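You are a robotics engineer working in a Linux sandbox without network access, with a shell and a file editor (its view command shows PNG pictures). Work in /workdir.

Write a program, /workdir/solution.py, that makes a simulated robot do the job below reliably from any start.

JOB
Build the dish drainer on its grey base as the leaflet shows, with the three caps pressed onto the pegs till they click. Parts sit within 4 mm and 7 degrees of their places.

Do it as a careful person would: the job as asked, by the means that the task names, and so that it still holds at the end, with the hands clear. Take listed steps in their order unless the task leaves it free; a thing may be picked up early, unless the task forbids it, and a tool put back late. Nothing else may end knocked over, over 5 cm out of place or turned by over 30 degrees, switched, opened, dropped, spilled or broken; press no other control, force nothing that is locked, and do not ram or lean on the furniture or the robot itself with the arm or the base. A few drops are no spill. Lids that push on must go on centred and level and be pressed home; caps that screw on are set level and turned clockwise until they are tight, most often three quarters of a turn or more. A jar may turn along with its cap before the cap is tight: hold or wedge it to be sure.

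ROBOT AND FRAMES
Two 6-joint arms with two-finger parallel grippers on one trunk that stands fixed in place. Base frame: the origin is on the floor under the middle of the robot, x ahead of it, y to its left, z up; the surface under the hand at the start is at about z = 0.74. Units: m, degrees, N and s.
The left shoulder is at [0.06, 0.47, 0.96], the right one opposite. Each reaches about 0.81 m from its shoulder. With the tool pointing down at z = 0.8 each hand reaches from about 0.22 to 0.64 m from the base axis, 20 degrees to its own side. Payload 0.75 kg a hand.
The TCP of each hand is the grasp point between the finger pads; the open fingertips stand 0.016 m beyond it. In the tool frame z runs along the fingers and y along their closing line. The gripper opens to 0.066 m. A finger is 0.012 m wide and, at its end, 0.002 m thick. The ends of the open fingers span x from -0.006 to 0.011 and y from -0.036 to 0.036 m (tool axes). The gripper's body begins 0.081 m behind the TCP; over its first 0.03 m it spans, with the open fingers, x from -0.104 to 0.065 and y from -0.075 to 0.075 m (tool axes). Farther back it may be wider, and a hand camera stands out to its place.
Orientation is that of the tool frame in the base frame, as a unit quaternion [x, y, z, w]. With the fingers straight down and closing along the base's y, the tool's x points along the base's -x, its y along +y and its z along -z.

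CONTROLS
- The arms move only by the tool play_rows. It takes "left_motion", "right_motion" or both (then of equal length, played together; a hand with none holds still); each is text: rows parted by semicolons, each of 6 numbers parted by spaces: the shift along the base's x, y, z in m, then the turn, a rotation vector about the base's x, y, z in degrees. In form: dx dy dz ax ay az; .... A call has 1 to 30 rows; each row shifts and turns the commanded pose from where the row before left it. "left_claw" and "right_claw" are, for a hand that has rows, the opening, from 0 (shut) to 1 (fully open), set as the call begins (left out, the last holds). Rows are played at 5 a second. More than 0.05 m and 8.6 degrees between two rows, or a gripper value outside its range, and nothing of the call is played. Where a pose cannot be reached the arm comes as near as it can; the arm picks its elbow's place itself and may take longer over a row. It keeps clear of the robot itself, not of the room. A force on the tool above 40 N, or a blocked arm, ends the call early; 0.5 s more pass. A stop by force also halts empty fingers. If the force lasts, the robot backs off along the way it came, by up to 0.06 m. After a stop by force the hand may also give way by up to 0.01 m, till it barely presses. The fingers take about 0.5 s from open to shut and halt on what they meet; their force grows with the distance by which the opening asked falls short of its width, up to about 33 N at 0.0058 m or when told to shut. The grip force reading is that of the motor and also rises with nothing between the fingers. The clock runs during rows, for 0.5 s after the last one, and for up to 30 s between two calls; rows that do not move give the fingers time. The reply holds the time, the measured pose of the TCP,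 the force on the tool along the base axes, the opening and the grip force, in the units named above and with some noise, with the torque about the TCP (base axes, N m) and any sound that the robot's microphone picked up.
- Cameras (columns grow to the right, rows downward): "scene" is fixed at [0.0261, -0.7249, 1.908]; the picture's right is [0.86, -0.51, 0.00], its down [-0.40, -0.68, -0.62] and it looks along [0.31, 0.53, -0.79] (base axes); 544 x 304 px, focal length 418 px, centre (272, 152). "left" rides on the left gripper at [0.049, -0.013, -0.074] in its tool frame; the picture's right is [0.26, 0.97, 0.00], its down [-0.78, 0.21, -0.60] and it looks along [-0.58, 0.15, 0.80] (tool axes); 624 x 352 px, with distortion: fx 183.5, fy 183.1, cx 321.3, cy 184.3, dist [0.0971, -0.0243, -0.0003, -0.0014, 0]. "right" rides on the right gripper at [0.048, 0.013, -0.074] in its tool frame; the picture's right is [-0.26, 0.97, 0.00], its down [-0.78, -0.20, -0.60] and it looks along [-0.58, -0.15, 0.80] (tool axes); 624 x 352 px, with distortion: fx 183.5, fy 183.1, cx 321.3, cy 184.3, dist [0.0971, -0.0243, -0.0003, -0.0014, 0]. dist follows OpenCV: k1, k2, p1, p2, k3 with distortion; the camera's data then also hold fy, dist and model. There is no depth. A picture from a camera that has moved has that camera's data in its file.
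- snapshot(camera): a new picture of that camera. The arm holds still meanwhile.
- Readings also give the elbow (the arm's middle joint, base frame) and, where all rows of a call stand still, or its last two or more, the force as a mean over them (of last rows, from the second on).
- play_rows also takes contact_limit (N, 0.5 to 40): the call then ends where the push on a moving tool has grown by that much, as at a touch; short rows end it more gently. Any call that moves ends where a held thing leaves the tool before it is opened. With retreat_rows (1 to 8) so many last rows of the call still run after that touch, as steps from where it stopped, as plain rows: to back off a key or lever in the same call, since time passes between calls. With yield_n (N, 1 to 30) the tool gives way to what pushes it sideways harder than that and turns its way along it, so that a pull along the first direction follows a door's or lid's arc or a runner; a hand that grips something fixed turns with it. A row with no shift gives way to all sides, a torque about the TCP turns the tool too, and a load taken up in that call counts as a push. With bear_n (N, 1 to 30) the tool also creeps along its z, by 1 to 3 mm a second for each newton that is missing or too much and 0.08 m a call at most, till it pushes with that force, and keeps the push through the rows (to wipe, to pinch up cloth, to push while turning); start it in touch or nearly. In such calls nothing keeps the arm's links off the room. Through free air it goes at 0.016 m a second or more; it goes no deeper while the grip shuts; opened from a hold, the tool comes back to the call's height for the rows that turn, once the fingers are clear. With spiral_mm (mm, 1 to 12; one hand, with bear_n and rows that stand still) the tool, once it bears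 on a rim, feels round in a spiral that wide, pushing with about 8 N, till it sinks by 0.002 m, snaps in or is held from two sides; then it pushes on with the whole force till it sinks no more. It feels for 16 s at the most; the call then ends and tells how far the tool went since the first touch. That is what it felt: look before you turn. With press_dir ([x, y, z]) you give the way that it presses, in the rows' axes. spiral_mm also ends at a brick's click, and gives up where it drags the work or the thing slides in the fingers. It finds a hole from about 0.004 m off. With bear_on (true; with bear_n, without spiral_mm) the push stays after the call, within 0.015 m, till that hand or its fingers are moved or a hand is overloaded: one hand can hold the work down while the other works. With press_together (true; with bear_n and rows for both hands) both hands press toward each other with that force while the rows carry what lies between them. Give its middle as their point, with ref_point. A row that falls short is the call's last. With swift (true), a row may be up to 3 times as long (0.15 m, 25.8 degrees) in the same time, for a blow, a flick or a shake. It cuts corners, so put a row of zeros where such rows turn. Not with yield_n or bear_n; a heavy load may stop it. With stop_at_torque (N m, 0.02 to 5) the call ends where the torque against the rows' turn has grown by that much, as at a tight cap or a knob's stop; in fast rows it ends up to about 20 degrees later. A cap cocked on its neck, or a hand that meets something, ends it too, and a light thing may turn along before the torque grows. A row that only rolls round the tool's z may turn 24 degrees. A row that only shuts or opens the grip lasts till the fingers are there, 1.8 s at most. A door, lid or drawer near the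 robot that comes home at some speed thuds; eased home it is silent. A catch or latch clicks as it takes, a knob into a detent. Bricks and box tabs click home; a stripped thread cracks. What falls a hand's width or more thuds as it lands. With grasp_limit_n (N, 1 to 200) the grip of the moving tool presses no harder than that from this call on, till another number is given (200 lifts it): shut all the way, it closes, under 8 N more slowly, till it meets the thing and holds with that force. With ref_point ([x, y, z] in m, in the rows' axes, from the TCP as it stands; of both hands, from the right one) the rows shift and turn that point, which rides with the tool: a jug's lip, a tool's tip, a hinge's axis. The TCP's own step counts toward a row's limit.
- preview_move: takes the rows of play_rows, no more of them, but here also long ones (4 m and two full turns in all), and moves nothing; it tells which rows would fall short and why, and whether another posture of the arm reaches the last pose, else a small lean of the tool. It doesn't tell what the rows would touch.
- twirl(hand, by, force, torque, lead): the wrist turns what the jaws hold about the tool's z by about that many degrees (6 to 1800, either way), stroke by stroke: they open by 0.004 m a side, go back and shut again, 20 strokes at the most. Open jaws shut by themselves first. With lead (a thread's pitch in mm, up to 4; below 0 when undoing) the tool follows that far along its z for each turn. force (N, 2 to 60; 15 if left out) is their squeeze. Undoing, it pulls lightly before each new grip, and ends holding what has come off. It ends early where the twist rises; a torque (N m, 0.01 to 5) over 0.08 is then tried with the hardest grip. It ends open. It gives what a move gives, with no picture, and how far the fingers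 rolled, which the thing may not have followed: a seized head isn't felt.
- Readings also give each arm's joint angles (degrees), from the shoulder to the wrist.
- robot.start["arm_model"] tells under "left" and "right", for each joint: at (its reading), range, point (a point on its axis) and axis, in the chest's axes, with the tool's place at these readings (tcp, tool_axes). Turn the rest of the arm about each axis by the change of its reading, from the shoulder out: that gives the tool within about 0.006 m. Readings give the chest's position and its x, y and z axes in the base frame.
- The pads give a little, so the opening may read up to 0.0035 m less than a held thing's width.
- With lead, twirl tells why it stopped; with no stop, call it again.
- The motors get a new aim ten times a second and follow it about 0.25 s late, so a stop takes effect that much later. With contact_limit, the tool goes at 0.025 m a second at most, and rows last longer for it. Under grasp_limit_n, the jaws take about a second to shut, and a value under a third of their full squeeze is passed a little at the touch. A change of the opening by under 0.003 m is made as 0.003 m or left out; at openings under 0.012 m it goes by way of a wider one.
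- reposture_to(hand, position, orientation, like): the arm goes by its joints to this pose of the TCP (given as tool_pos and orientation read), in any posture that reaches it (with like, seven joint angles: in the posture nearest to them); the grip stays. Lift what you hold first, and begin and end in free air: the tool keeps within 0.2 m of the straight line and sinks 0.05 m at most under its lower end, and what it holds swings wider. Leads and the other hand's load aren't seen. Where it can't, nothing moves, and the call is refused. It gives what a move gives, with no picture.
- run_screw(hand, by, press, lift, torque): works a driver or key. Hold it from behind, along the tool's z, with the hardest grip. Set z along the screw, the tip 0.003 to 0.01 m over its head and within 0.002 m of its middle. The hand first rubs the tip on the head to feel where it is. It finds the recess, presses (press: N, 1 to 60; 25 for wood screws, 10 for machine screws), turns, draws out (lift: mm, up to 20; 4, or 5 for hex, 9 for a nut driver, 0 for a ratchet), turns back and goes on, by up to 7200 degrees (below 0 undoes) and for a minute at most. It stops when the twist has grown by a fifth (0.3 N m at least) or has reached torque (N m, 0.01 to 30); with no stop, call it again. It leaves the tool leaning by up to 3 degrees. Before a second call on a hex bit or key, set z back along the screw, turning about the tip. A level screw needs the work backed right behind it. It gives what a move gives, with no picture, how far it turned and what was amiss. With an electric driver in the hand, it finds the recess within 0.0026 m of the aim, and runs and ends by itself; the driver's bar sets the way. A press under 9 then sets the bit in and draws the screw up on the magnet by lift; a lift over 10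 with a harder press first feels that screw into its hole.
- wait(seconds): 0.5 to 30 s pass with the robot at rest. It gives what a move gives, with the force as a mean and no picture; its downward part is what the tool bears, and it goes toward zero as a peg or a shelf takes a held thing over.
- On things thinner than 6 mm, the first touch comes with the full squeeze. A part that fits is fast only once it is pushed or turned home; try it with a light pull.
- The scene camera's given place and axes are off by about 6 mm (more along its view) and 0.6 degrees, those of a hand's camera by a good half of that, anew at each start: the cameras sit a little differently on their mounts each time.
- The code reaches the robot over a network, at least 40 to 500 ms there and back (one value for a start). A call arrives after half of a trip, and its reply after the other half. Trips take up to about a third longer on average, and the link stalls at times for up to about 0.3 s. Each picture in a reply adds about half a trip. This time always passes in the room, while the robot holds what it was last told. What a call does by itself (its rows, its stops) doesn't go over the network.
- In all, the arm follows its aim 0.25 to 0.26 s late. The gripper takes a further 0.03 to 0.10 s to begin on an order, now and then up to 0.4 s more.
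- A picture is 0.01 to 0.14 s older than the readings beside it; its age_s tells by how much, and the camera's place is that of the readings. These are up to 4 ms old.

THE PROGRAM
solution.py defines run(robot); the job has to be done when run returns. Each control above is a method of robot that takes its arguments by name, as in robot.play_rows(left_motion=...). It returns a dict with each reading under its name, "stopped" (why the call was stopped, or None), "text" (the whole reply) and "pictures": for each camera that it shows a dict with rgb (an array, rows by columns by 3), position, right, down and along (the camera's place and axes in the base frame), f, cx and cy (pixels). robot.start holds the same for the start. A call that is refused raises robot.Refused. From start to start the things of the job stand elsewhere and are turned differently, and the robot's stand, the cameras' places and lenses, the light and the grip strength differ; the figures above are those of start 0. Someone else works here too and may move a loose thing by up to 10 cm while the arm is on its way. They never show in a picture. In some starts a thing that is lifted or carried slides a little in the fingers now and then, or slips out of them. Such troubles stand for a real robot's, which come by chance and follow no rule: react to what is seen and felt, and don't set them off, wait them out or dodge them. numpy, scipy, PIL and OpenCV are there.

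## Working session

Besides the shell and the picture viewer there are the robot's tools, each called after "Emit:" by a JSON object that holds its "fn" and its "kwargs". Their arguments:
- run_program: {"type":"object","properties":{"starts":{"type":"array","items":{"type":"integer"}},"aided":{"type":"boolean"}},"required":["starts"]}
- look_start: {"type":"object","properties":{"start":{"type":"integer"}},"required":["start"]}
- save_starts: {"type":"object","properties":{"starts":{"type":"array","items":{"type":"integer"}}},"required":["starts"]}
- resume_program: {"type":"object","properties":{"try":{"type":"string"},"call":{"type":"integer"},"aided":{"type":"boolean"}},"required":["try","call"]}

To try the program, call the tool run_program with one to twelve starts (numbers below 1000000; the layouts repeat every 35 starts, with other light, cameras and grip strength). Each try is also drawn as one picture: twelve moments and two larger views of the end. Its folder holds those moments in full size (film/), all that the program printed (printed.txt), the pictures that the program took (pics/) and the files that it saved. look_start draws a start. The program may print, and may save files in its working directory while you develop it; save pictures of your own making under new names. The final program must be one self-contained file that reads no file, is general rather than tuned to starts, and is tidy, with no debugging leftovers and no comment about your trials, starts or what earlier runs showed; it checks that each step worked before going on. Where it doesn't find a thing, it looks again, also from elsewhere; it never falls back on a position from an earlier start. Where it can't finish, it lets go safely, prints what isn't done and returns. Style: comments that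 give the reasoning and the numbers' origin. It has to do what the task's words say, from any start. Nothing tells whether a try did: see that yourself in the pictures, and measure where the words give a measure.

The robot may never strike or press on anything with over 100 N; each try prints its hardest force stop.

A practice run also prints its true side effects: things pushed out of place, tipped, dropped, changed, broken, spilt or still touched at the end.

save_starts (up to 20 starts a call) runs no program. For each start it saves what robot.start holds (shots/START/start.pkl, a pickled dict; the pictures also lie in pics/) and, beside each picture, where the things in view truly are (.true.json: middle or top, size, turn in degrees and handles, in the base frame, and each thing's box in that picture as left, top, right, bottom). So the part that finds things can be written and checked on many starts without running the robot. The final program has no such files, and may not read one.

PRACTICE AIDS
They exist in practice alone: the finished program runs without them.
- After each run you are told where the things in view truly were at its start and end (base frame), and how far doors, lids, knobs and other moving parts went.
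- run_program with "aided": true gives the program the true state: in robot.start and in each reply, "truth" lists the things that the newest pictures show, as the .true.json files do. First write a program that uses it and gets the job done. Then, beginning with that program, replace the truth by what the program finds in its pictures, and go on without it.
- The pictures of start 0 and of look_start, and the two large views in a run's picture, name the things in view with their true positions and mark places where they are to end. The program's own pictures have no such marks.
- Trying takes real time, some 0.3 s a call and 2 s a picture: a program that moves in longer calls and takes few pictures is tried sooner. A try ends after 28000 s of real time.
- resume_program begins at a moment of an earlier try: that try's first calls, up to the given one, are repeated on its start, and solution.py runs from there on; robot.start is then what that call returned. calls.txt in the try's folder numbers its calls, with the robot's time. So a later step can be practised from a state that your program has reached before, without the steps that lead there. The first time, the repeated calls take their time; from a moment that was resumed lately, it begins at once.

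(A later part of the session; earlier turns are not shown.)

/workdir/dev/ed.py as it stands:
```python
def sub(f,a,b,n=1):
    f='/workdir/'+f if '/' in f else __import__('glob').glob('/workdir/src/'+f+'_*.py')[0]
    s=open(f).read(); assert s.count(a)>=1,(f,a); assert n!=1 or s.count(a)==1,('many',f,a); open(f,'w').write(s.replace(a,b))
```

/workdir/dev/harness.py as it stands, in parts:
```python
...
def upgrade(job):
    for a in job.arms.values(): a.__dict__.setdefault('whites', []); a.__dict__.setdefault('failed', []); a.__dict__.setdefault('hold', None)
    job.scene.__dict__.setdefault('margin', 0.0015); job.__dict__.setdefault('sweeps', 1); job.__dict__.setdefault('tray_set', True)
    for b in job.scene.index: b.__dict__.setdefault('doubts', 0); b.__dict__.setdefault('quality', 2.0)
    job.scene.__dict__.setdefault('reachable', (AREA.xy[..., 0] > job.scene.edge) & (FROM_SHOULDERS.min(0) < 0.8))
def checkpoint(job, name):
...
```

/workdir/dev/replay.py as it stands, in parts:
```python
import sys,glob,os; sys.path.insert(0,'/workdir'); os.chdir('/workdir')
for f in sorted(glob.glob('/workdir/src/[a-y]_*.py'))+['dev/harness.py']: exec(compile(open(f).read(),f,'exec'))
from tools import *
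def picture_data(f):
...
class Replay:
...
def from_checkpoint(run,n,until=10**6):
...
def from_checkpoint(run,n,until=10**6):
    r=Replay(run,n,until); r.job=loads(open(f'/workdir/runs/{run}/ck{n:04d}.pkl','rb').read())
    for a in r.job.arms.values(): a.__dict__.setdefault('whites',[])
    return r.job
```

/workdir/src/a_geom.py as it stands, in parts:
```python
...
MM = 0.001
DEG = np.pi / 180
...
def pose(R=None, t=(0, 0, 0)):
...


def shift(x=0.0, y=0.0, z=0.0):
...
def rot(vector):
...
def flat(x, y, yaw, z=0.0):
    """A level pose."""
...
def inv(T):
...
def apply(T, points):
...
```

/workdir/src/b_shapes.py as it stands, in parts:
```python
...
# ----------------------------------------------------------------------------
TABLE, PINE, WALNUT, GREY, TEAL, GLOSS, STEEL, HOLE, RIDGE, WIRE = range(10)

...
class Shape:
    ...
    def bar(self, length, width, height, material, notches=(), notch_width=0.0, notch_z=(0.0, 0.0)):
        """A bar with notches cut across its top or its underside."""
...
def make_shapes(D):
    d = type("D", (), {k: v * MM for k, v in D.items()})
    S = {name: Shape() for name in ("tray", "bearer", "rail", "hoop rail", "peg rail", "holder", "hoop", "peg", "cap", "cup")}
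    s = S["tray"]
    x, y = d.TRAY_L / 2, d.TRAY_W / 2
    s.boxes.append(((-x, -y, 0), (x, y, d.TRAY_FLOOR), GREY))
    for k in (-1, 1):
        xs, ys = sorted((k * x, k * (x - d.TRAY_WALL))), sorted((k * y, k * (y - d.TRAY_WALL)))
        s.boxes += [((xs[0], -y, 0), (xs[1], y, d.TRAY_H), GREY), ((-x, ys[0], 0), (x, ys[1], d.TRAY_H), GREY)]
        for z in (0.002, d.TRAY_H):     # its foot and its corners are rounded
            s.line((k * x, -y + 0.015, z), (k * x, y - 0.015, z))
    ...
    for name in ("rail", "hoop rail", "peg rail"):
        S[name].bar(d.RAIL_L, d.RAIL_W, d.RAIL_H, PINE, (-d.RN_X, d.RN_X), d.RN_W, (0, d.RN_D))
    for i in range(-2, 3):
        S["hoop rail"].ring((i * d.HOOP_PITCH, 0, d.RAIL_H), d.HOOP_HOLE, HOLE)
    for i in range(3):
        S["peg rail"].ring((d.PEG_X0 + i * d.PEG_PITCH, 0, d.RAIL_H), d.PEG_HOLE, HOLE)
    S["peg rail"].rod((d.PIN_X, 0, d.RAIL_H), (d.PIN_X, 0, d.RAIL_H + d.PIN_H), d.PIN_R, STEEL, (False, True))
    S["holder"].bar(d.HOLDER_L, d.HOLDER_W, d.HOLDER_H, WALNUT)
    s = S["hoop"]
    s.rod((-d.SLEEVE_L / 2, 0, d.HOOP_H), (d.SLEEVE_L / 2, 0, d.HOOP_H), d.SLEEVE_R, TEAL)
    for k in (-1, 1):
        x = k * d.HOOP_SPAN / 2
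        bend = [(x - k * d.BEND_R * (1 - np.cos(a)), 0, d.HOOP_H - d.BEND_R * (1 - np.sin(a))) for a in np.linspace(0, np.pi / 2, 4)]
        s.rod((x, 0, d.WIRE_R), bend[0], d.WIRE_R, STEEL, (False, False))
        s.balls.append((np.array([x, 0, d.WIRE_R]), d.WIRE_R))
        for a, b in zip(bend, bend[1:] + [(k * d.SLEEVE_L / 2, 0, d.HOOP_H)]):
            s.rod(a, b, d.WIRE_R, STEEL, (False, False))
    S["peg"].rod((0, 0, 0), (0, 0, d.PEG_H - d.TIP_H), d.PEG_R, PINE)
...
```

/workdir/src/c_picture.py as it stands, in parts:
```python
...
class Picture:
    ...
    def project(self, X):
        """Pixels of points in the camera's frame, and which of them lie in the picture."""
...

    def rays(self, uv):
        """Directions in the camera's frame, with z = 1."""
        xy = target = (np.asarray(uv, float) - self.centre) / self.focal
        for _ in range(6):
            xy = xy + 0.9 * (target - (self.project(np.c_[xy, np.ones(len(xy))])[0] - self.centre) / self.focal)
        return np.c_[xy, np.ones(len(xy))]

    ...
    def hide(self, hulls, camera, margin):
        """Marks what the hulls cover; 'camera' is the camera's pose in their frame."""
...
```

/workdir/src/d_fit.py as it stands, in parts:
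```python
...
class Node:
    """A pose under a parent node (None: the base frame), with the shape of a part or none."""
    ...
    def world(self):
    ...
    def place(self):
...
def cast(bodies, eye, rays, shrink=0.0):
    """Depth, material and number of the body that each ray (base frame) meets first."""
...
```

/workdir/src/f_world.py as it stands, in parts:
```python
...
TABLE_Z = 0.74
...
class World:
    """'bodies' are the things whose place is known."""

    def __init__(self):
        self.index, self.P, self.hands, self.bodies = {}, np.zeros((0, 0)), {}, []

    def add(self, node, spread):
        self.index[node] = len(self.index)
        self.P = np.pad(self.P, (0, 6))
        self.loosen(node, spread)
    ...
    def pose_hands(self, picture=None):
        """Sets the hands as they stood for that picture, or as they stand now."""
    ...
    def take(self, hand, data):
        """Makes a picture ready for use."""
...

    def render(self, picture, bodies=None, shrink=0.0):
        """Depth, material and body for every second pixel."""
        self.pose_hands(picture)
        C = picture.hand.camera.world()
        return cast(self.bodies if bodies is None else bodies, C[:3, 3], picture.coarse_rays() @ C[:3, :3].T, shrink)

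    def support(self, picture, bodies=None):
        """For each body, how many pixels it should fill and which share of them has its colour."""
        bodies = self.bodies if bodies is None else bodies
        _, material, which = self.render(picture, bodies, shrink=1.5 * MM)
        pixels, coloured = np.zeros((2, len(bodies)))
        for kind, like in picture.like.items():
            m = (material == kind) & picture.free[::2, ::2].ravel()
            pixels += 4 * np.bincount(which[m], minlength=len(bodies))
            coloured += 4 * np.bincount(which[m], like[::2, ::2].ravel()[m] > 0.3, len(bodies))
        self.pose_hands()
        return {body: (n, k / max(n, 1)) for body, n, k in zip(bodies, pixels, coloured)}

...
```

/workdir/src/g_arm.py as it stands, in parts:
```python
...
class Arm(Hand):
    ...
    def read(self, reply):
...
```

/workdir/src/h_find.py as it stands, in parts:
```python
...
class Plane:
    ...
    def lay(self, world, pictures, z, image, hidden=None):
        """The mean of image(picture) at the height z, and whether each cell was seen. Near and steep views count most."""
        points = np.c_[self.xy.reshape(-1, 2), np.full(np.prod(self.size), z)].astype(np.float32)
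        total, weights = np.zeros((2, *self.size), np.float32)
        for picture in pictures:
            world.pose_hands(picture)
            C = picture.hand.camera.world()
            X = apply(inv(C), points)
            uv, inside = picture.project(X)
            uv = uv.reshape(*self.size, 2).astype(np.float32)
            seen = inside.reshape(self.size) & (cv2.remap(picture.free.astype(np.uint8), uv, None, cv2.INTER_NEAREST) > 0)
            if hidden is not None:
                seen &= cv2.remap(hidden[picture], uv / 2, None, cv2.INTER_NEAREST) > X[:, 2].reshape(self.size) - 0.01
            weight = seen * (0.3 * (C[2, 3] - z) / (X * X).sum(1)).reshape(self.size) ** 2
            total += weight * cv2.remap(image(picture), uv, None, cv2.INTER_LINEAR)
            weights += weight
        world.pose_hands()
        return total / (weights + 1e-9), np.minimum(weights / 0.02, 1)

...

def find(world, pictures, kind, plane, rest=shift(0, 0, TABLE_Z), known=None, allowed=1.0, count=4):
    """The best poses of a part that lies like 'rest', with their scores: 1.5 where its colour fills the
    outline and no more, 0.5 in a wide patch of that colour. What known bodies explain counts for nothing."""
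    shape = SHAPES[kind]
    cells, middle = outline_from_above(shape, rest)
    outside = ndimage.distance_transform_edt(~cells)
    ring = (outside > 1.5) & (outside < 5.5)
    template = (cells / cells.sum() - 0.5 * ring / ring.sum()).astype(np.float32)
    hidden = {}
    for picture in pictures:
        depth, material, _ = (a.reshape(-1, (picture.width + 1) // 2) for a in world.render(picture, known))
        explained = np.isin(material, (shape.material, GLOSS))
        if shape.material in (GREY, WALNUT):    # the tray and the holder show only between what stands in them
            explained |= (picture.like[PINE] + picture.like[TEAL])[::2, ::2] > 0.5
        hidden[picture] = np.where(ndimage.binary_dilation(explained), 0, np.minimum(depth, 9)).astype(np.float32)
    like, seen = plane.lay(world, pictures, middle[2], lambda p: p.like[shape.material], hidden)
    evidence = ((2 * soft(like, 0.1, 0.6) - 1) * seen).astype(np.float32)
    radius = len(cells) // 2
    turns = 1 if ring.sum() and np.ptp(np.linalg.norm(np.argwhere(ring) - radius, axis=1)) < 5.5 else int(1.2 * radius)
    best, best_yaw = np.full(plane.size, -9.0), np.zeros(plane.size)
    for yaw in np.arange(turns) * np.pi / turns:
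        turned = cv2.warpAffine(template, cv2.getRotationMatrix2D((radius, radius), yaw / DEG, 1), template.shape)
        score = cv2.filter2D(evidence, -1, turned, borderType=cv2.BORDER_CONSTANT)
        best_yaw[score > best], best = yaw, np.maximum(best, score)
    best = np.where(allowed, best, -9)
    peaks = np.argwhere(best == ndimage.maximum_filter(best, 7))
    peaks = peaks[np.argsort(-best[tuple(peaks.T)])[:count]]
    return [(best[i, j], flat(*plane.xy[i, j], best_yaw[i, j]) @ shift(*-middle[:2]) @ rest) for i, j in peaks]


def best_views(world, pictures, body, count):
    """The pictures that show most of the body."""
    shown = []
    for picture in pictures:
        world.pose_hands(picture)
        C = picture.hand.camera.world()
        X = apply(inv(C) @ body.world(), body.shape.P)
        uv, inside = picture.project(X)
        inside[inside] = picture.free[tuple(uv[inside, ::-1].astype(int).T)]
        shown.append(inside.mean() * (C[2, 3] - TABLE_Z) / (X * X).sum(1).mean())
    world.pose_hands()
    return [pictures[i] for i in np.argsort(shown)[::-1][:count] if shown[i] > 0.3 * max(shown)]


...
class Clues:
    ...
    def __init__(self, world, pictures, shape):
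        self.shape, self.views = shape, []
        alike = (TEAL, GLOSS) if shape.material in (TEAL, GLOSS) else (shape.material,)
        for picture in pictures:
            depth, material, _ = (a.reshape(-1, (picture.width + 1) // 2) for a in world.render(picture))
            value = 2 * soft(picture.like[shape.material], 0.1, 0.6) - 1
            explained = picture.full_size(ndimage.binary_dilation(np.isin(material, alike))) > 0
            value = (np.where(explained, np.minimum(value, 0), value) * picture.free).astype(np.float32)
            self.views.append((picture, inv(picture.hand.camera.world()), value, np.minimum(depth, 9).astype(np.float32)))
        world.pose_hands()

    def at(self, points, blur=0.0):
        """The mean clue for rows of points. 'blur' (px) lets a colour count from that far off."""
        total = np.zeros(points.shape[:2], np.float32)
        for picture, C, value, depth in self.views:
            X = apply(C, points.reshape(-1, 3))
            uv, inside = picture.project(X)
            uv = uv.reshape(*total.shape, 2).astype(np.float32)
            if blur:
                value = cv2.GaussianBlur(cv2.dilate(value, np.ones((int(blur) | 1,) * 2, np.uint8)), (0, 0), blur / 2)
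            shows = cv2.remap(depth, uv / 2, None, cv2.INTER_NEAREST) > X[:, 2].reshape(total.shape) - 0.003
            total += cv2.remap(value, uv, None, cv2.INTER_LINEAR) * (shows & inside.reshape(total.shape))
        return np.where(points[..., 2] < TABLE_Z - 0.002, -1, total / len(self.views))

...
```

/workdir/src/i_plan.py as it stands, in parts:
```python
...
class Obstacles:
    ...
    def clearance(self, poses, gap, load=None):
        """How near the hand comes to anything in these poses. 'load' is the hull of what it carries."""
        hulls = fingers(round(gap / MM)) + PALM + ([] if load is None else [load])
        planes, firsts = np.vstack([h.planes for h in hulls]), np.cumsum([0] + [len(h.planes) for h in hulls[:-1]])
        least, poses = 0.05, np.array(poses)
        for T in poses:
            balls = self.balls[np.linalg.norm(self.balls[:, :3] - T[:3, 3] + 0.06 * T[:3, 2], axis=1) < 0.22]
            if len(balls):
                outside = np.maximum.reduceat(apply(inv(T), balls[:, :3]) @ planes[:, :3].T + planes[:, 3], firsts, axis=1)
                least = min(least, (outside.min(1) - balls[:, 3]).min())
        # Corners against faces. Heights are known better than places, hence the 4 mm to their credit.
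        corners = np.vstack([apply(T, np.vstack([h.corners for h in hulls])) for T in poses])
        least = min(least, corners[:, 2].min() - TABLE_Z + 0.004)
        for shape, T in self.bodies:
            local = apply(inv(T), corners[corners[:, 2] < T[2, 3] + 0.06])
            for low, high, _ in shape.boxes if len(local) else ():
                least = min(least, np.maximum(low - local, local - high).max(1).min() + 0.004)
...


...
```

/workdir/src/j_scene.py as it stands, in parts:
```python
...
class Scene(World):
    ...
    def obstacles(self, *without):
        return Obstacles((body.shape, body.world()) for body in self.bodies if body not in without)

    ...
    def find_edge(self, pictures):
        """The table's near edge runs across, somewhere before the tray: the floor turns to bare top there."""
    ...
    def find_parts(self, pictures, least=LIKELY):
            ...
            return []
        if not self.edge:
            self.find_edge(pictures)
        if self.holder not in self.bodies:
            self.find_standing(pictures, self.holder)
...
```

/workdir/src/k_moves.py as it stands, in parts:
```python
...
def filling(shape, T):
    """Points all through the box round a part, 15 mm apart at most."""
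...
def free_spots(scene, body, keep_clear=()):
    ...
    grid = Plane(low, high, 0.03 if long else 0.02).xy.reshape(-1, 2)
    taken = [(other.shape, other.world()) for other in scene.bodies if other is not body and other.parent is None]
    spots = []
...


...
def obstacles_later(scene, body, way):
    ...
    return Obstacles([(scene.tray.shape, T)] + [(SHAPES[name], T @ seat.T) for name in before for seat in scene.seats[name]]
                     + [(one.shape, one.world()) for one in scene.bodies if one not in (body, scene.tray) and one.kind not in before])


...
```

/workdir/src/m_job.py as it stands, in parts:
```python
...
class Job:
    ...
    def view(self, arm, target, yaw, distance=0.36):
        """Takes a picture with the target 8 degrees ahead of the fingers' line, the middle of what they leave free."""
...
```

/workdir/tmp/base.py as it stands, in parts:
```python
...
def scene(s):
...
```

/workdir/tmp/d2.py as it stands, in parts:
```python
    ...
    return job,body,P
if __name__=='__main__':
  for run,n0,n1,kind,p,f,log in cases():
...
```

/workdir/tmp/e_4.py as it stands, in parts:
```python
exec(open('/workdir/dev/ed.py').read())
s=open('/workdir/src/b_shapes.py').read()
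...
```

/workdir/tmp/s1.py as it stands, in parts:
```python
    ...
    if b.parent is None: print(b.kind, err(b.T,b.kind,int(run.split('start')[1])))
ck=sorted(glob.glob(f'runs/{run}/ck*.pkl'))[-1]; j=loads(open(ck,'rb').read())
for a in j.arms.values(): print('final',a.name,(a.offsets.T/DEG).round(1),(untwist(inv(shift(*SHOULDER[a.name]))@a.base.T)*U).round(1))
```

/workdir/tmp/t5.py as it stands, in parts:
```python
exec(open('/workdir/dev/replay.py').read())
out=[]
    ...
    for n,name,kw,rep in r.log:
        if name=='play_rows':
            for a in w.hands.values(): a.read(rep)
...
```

View /workdir/tmp/o.png

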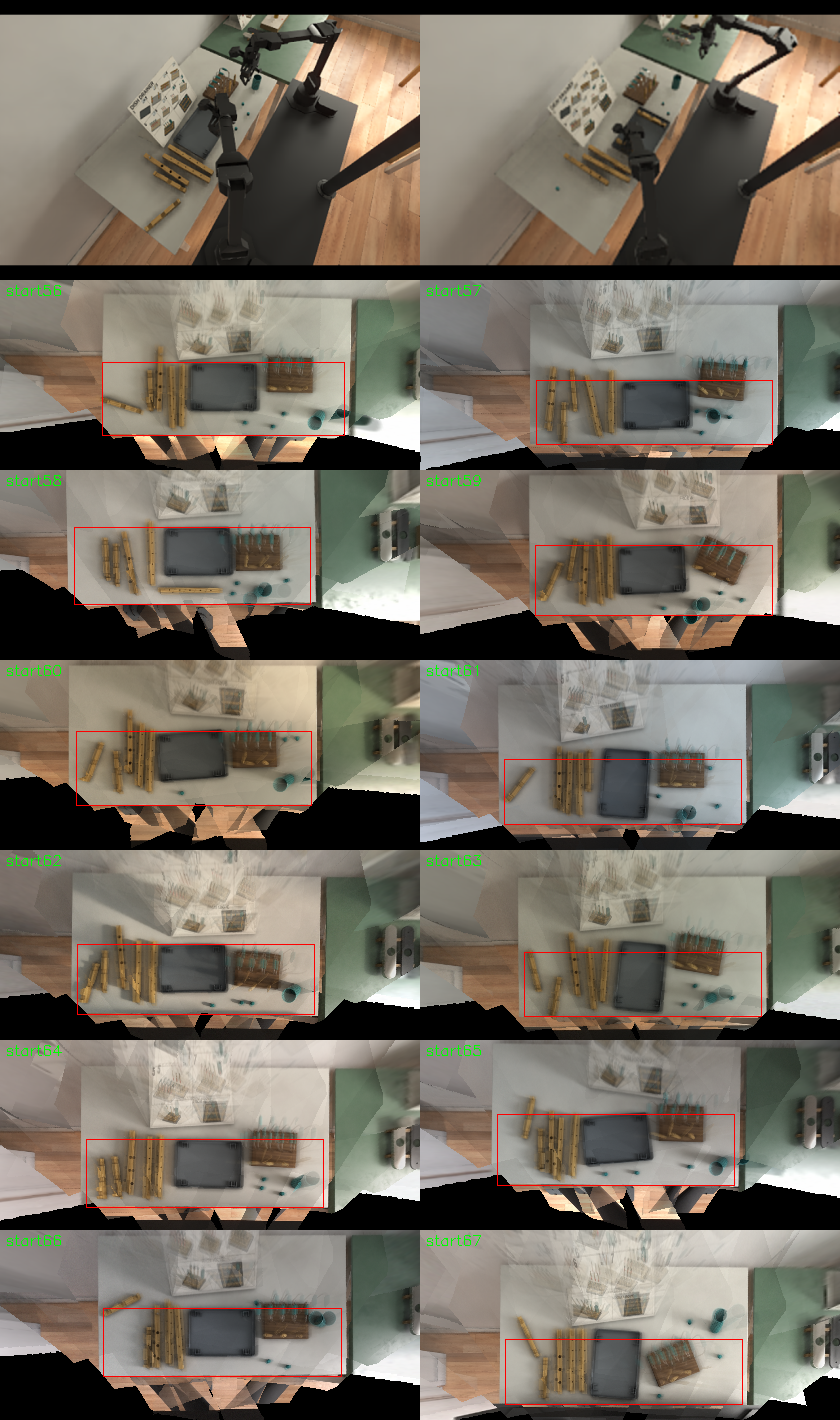

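```bash
cd /workdir/tmp; export OMP_NUM_THREADS=1; cat > l1.py <<'E'
exec(open('/workdir/dev/replay.py').read())
def survey_pics(run):
    n=int(sorted(glob.glob(f'runs/{run}/ck*.pkl'))[0][-8:-4]); job=from_checkpoint(run,n); w=job.scene; upgrade(job)
    r=Replay(run,0,n); P=[]
    for n,name,kw,rep in r.log:
        if name=='play_rows':
            for a in w.hands.values(): a.read(rep)
        elif kw['camera']!='scene': P.append(w.take(w.hands[kw['camera']],picture_data(r.files[n])))
    return w,P
def sample(V,pts):
    val=[];ok=[]
    for p,C,img in V:
        uv,ins=p.project(apply(C,pts.reshape(-1,3))); uv=uv.reshape(*pts.shape[:2],2).astype(np.float32)
        val.append(cv2.remap(img,uv,None,cv2.INTER_LINEAR)); ok.append(ins.reshape(pts.shape[:2])&(cv2.remap(p.free.astype(np.uint8),uv,None,cv2.INTER_NEAREST)>0))
    return np.array(val),np.array(ok)
def plane(x0,y0,yaw,lean): return flat(x0,y0,yaw*DEG,TABLE_Z)@pose(rot([0,lean*DEG,0]))
def grid(ys,hs): return np.stack(np.broadcast_arrays(0*ys[None],ys[None],hs[:,None]),-1)
if __name__=='__main__':
  out=[]
  for run in sys.argv[2:]:
    w,P=survey_pics(run); V=[]
    for p in P:
        w.pose_hands(p); V.append((p,inv(p.hand.camera.world()),cv2.GaussianBlur(p.light,(0,0),1)))
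    tx,ty=w.tray.T[:2,3]; G=grid(np.arange(-.2,.2,.008),np.arange(.02,.2,.008))
    def score(a):
        v,ok=sample(V,apply(plane(a[0],ty,a[1],a[2]),G)); v=(v-ndimage.gaussian_filter(v,4,axes=(1,2)))*ok
        return ((v.sum(0)**2-(v**2).sum(0)).sum())/(((v**2).sum(0)*(ok.sum(0)-1)).sum()+1e-6)
    best=max(itertools.product(np.arange(tx+.12,tx+.36,.015),(-10,-5,0,5,10),(20,)),key=score)
    from scipy.optimize import minimize
    r=minimize(lambda a:-score(a*(.001,1,1)),np.array(best)*(1000,1,1),method='Nelder-Mead',options=dict(initial_simplex=np.array(best)*(1000,1,1)+np.vstack([np.zeros(3),np.diag([8,3,4])]),maxfev=120)); a=r.x*(.001,1,1)
    back=filling(w.tray.shape,w.tray.T)[:,0].max()
    v,ok=sample([(p,C,p.rgb) for p,C,_ in V],apply(plane(a[0],ty,a[1],a[2]),grid(np.arange(.35,-.35,-.0025),np.arange(.42,-.03,-.0025))))
    im=((v*ok[...,None]).sum(0)/(ok.sum(0)[...,None]+1e-6))[...,::-1].astype(np.uint8).copy(); cv2.putText(im,run[9:],(5,15),0,.5,(0,0,255),1); out.append(im)
    print(run,'dx %.3f behind %.3f yaw %.1f lean %.1f score %.2f'%(a[0]-tx,a[0]-back,a[1],a[2],-r.fun),flush=True)
  cv2.imwrite(sys.argv[1],np.vstack([np.hstack(out[i:i+4]) for i in range(0,len(out),4)]))
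E
python3 l1.py /workdir/tmp/oa.png 036_start{56,57,58,59,60,61,62,63,64,65,66,67} > l1a.txt & python3 l1.py /workdir/tmp/ob.png 032_start{35,36,37,38,39,40,41,42,43,44,45,46} 033_start{47,48,49,50,51,52,53,54} > l1b.txt; wait; cat l1a.txt l1b.txt | cut -c10-; cd ..; python3 -c "
import cv2,numpy as np; cv2.imwrite('tmp/o.png',np.vstack([cv2.imread('tmp/oa.png'),cv2.imread('tmp/ob.png')]))"
```

```text
56 dx 0.150 behind 0.036 yaw 4.4 lean 31.3 score 0.80
57 dx 0.255 behind 0.137 yaw 4.4 lean 29.6 score 0.84
58 dx 0.175 behind 0.060 yaw 3.6 lean 30.6 score 0.86
59 dx 0.203 behind 0.083 yaw 2.0 lean 30.3 score 0.77
60 dx 0.202 behind 0.077 yaw -4.2 lean 30.8 score 0.84
61 dx 0.262 behind 0.092 yaw 9.9 lean 29.7 score 0.82
62 dx 0.163 behind 0.047 yaw 1.5 lean 29.8 score 0.78
63 dx 0.255 behind 0.083 yaw 5.3 lean 29.8 score 0.79
64 dx 0.194 behind 0.076 yaw 3.5 lean 29.9 score 0.78
65 dx 0.235 behind 0.107 yaw -8.7 lean 30.4 score 0.86
66 dx 0.206 behind 0.092 yaw 5.4 lean 29.8 score 0.82
67 dx 0.216 behind 0.046 yaw 7.2 lean 30.2 score 0.84
35 dx 0.180 behind 0.064 yaw 1.0 lean 30.5 score 0.81
36 dx 0.218 behind 0.055 yaw 3.6 lean 30.6 score 0.83
37 dx 0.234 behind 0.112 yaw 6.1 lean 30.7 score 0.80
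38 dx 0.258 behind 0.133 yaw -10.7 lean 31.2 score 0.86
39 dx 0.202 behind 0.082 yaw -7.8 lean 29.6 score 0.85
40 dx 0.223 behind 0.100 yaw -5.7 lean 29.6 score 0.81
41 dx 0.264 behind 0.144 yaw 13.2 lean 30.4 score 0.83
42 dx 0.188 behind 0.067 yaw 9.0 lean 29.9 score 0.81
43 dx 0.210 behind 0.041 yaw -5.0 lean 31.1 score 0.84
44 dx 0.181 behind 0.066 yaw -3.4 lean 30.4 score 0.78
45 dx 0.174 behind 0.059 yaw 6.7 lean 29.1 score 0.83
46 dx 0.238 behind 0.068 yaw -5.3 lean 30.6 score 0.83
47 dx 0.241 behind 0.118 yaw 2.4 lean 29.8 score 0.79
48 dx 0.184 behind 0.051 yaw 5.9 lean 30.7 score 0.81
49 dx 0.238 behind 0.053 yaw 1.2 lean 30.2 score 0.87
50 dx 0.228 behind 0.103 yaw -2.1 lean 29.8 score 0.85
51 dx 0.232 behind 0.113 yaw 10.7 lean 30.1 score 0.81
52 dx 0.241 behind 0.066 yaw -3.5 lean 29.5 score 0.84
53 dx 0.229 behind 0.054 yaw 4.6 lean 31.1 score 0.81
54 dx 0.216 behind 0.095 yaw -12.0 lean 29.8 score 0.83
```

View /workdir/tmp/o.png

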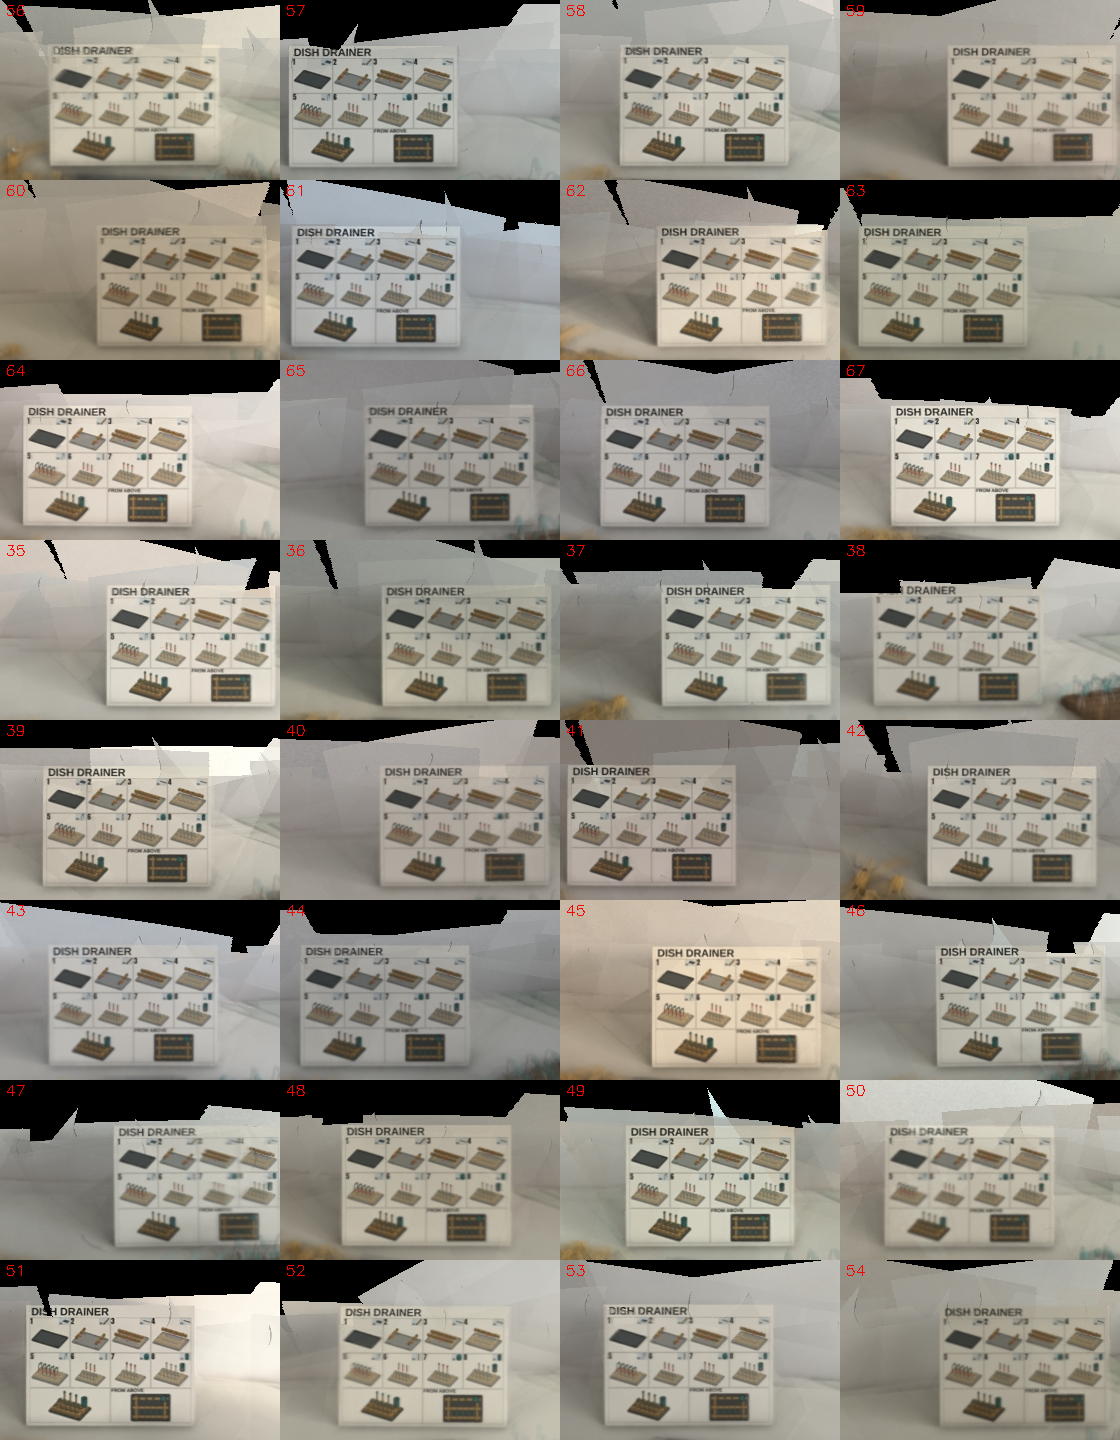

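```bash
cd /workdir && python3 - <<'E'
exec(open('/workdir/dev/ed.py').read())
sub('b','TABLE, PINE, WALNUT, GREY, TEAL, GLOSS, STEEL, HOLE, RIDGE, WIRE = range(10)','TABLE, PINE, WALNUT, GREY, TEAL, GLOSS, STEEL, PAPER, HOLE, RIDGE, WIRE = range(11)')
sub('b','"peg", "cap", "cup")}','"peg", "cap", "cup", "leaflet")}')
sub('b','''    s = S["hoop"]
''','''    S["leaflet"].bar(0.1, 0.44, 0.3, PAPER)     # an A3 sheet with its stand behind it
    s = S["hoop"]
''')
sub('h','''def best_views(''','''def find_leaflet(world, pictures, tray):
    """It stands behind the tray and leans back by 30 degrees. On its plane its print falls on the same places in all pictures."""
    points = np.stack(np.meshgrid(0, np.arange(-0.38, 0.38, 0.008), np.arange(0.02, 0.22, 0.008), indexing="ij"), -1)[0]
    views = []
    for picture in pictures:
        world.pose_hands(picture)
        views.append((picture, inv(picture.hand.camera.world()), cv2.GaussianBlur(picture.light, (0, 0), 1)))
    world.pose_hands()

    def agreement(x, yaw):
        """How well the pictures agree in the best stretch of the print's width, and the pose for that."""
        T, details, counts = flat(x, tray[1], yaw, TABLE_Z) @ pose(rot([0, 30 * DEG, 0])), [], -1
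        for picture, C, light in views:
            uv, seen = picture.look_up(apply(C @ T, points))
            value = cv2.remap(light, uv, None, cv2.INTER_LINEAR)
            details.append(np.clip(value - cv2.GaussianBlur(value, (0, 0), 4), -0.3, 0.3) * seen)
            counts = counts + seen
        shared = (np.sum(details, 0) ** 2 - np.square(details).sum(0)) / np.maximum(counts * (counts + 1), 2)
        stretches = np.convolve(shared.sum(1), np.ones(50), "same")
        return stretches.max(), x, yaw, T @ shift(0.05, points[stretches.argmax(), 0, 1], 0)

    best = (0, tray[0] + 0.225, 0.0)
    for step, count in ((1, 7), (0.3, 2)):
        best = max((agreement(best[1] + 0.015 * step * i, best[2] + 5 * DEG * step * j)
                    for i in range(-count, count + 1) for j in range(-3, 4)), key=lambda option: option[0])
    return best[3]


def best_views(''')
sub('c','''    def rays(self, uv):''','''    def look_up(self, X):
        """The same for a grid of points, ready for cv2.remap, and without what the fingers hide."""
        uv, inside = self.project(X.reshape(-1, 3))
        uv = uv.reshape(*X.shape[:2], 2).astype(np.float32)
        return uv, inside.reshape(X.shape[:2]) & (cv2.remap(self.free.view(np.uint8), uv, None, cv2.INTER_NEAREST) > 0)

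    def rays(self, uv):''')
sub('h','''        points = np.c_[self.xy.reshape(-1, 2), np.full(np.prod(self.size), z)].astype(np.float32)
''','''        points = np.dstack([self.xy, np.full(self.size, z)]).astype(np.float32)
''')
sub('h','''            uv, inside = picture.project(X)
            uv = uv.reshape(*self.size, 2).astype(np.float32)
            seen = inside.reshape(self.size) & (cv2.remap(picture.free.astype(np.uint8), uv, None, cv2.INTER_NEAREST) > 0)
            if hidden is not None:
                seen &= cv2.remap(hidden[picture], uv / 2, None, cv2.INTER_NEAREST) > X[:, 2].reshape(self.size) - 0.01
            weight = seen * (0.3 * (C[2, 3] - z) / (X * X).sum(1)).reshape(self.size) ** 2
''','''            uv, seen = picture.look_up(X)
            if hidden is not None:
                seen &= cv2.remap(hidden[picture], uv / 2, None, cv2.INTER_NEAREST) > X[..., 2] - 0.01
            weight = seen * (0.3 * (C[2, 3] - z) / (X * X).sum(2)) ** 2
''')
sub('h','''            X = apply(C, points.reshape(-1, 3))
            uv, inside = picture.project(X)
            uv = uv.reshape(*total.shape, 2).astype(np.float32)
''','''            X = apply(C, points)
            uv, seen = picture.look_up(X)
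''')
sub('h','''            shows = cv2.remap(depth, uv / 2, None, cv2.INTER_NEAREST) > X[:, 2].reshape(total.shape) - 0.003
            total += cv2.remap(value, uv, None, cv2.INTER_LINEAR) * (shows & inside.reshape(total.shape))
''','''            seen &= cv2.remap(depth, uv / 2, None, cv2.INTER_NEAREST) > X[..., 2] - 0.003
            total += cv2.remap(value, uv, None, cv2.INTER_LINEAR) * seen
''')
sub('h','explained = np.isin(material, (shape.material, GLOSS))','explained = np.isin(material, (shape.material, GLOSS, PAPER))')
sub('h','alike = (TEAL, GLOSS) if shape.material in (TEAL, GLOSS) else (shape.material,)','alike = (TEAL, GLOSS, PAPER) if shape.material in (TEAL, GLOSS) else (shape.material, PAPER)')
sub('h','rest=shift(0, 0, TABLE_Z), known=None, allowed','rest=shift(0, 0, TABLE_Z), allowed')
sub('h','world.render(picture, known))','world.render(picture))')
sub('f','''    """'bodies' are the things whose place is known."""''','''    """'bodies' are the things whose place is known; 'scenery' only stands in the way of hands and eyes."""''')
sub('f','self.index, self.P, self.hands, self.bodies = {}, np.zeros((0, 0)), {}, []','self.index, self.P, self.hands, self.bodies, self.scenery = {}, np.zeros((0, 0)), {}, [], []')
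sub('f','def render(self, picture, bodies=None, shrink=0.0):','def render(self, picture, shrink=0.0):')
sub('f','return cast(self.bodies if bodies is None else bodies, C','return cast(self.bodies + self.scenery, C')
sub('f','''    def support(self, picture, bodies=None):''','''    def support(self, picture):''')
sub('f','''        bodies = self.bodies if bodies is None else bodies
        _, material, which = self.render(picture, bodies, shrink=1.5 * MM)
''','''        bodies, (_, material, which) = self.bodies, self.render(picture, 1.5 * MM)
''')
sub('j','for body in self.bodies if body not in without)','for body in self.bodies + self.scenery if body not in without)')
sub('j','''        if not self.edge:
            self.find_edge(pictures)
''','''        if self.table is None:
            self.find_edge(pictures)
            self.scenery = [Node("leaflet", find_leaflet(self, pictures, self.tray.place()), None, "leaflet")]
''')
sub('k','for other in scene.bodies if other is not body and other.parent is None]','for other in scene.bodies + scene.scenery if other is not body and other.parent is None]')
sub('k','for one in scene.bodies if one not in (body, scene.tray) and one.kind not in before])','for one in scene.bodies + scene.scenery\n                        if one not in (body, scene.tray) and one.kind not in before])')
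sub('i','''            local = apply(inv(T), corners[corners[:, 2] < T[2, 3] + 0.06])
''','''            local = apply(inv(T), corners[corners[:, 2] < T[2, 3] + shape.high[2] + 0.04])
''')
sub('dev/harness.py',"    job.scene.__dict__.setdefault('reachable'","    job.scene.__dict__.setdefault('scenery', [])\n    job.scene.__dict__.setdefault('reachable'")
sub('dev/replay.py',"    for a in r.job.arms.values(): a.__dict__.setdefault('whites',[])","    upgrade(r.job)")
E
cd tmp; export OMP_NUM_THREADS=1; cat > l2.py <<'E'
exec(open('/workdir/tmp/l1.py').read().split('if __name__')[0])
out=[]; D=pickle.load(open('dev/leaf.pkl','rb')) if os.path.exists('dev/leaf.pkl') else {}; F=pickle.load(open('dev/full.pkl','rb'))
for run in sys.argv[2:]:
    w,P=survey_pics(run); t=time.time(); T=find_leaflet(w,P,w.tray.place()); t=time.time()-t; V=[]; s=int(run[9:])%35; D[s]=T
    if s!=17: F[s]=(w.edge,[b.place()[:2] for b in w.parts['cap']])
    for p in P: w.pose_hands(p); V.append((p,inv(p.hand.camera.world()),p.rgb))
    v,ok=sample(V,apply(T@shift(-.05),grid(np.arange(.24,-.24,-.004),np.arange(.32,-.02,-.004))))
    im=((v*ok[...,None]).sum(0)/(ok.sum(0)[...,None]+1e-6))[...,::-1].astype(np.uint8).copy(); cv2.rectangle(im,(5,5),(115,80),(0,0,255),1); out.append(im)
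pickle.dump(D,open('dev/leaf.pkl','wb')); pickle.dump(F,open('dev/full.pkl','wb')); print(t)
cv2.imwrite(sys.argv[1],np.vstack([np.hstack(out[i:i+8]) for i in range(0,len(out),8)]))
E
python3 l2.py /workdir/tmp/o.png 036_start{56,57,58,59,60,61,62,63,64,65,66,67} 032_start{35,36,37,38,39,40,41,42,43,44,45,46} 033_start{47,48,49,50,51,52,53,54}; cd ..; grep -n "TROUBLE" runs/036_start62/log.txt | cut -c1-80; awk '/CK hoop t/{f=1} f' runs/036_start62/log.txt | grep -B12 -m1 TROUBLE | cut -c1-210
```

```text
0.3685281276702881
114:149 TROUBLE the tray is not where it was
129:163 TROUBLE the tray is not where it was
142:177 TROUBLE the tray is not where it was
157:191 TROUBLE the tray is not where it was
178:205 TROUBLE the tray is not where it was
326:411 TROUBLE out of reach
332:412 TROUBLE out of reach
338:413 TROUBLE out of reach
344:414 TROUBLE out of reach
400    see [0.2 -0. 0.] hoop [-0. 0. 0.1 -0. -0.1 0.] 16/0.85 c1.00 T(3 -7 -0 y-1.3 t0) tray T(4 -9 0 y-1.2 t0)
403   plunge [-0. 0.4 18.5] 0.5 0 [-0.2 0.2 13.6] F [1.2 -0.9 2.5] sd [0.3 0.3 0.3 0.3] 
404   plunge [-0. 0.4 18.5] 0.5 0 [0.9 -0.1 9.4] F [-9.4 10.4 0.7] sd [0.3 0.3 0.3 0.3] 
405   down [-0.2 0. 0.8] F [1.3 -0.9 2.4]
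406    see [0. -0.2 -0.1] hoop [0.4 -0.2 0.2 -0.2 -0.3 0.2] 11/0.93 c1.00 T(4 -7 1 y-1.2 t0) tray T(3 -9 0 y-1.2 t0)
406   home [-0.7 -0.4 0.7] 0.9
410    see [0.1 -0.1 -0.1] hoop [0.1 0. 0.6 0.3 -0.1 0.4] 32/0.90 c0.96 T(4 -7 1 y-1.1 t0) tray T(3 -9 0 y-1.2 t0)
410   END [0.1 0. 0.6 0.3 -0.1 0.4]
410 CK hoop t None
410 route hoop 12.1
410 PICK right hoop [0.473 -0.147 0.745] reach 0.478 lean 15 q456 -2 45 46
411   !! left hand out of reach, approached as far as the arm can: row 4 (row 4: joint 5 at its end (1 is at the shoulder); short by 0.034 m and 0.0 degrees)
411 TROUBLE out of reach
```

View /workdir/tmp/o.png

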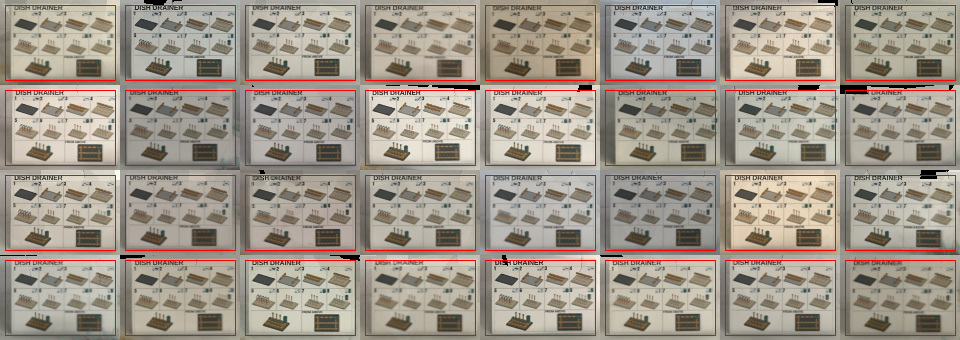

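```bash
cd /workdir; wc -l src/*.py dev/*.py; ls; ls runs 2>/dev/null | tail -20
```

```text
    81 src/a_geom.py
   230 src/b_shapes.py
    97 src/c_picture.py
   185 src/d_fit.py
    61 src/e_kin.py
   342 src/f_world.py
   147 src/g_arm.py
   239 src/h_find.py
   183 src/i_plan.py
   243 src/j_scene.py
   251 src/k_moves.py
   587 src/m_job.py
     4 src/z_run.py
     6 dev/build.py
    58 dev/drop.py
    12 dev/e1.py
    20 dev/e2.py
     3 dev/ed.py
     5 dev/final.py
    95 dev/harness.py
     3 dev/lay.py
     1 dev/main.py
    26 dev/probe.py
    39 dev/replay.py
    84 dev/x.py
  3002 total
dev
explib.py
pics
plot.py
runs
shots
solution.py
src
src_bak_1656
start0
tmp
tools.py
033_start53
033_start54
033_start55
033_start71
033_start78
033_start81
034_start43
035_start69
036_start56
036_start57
036_start58
036_start59
036_start60
036_start61
036_start62
036_start63
036_start64
036_start65
036_start66
036_start67
```

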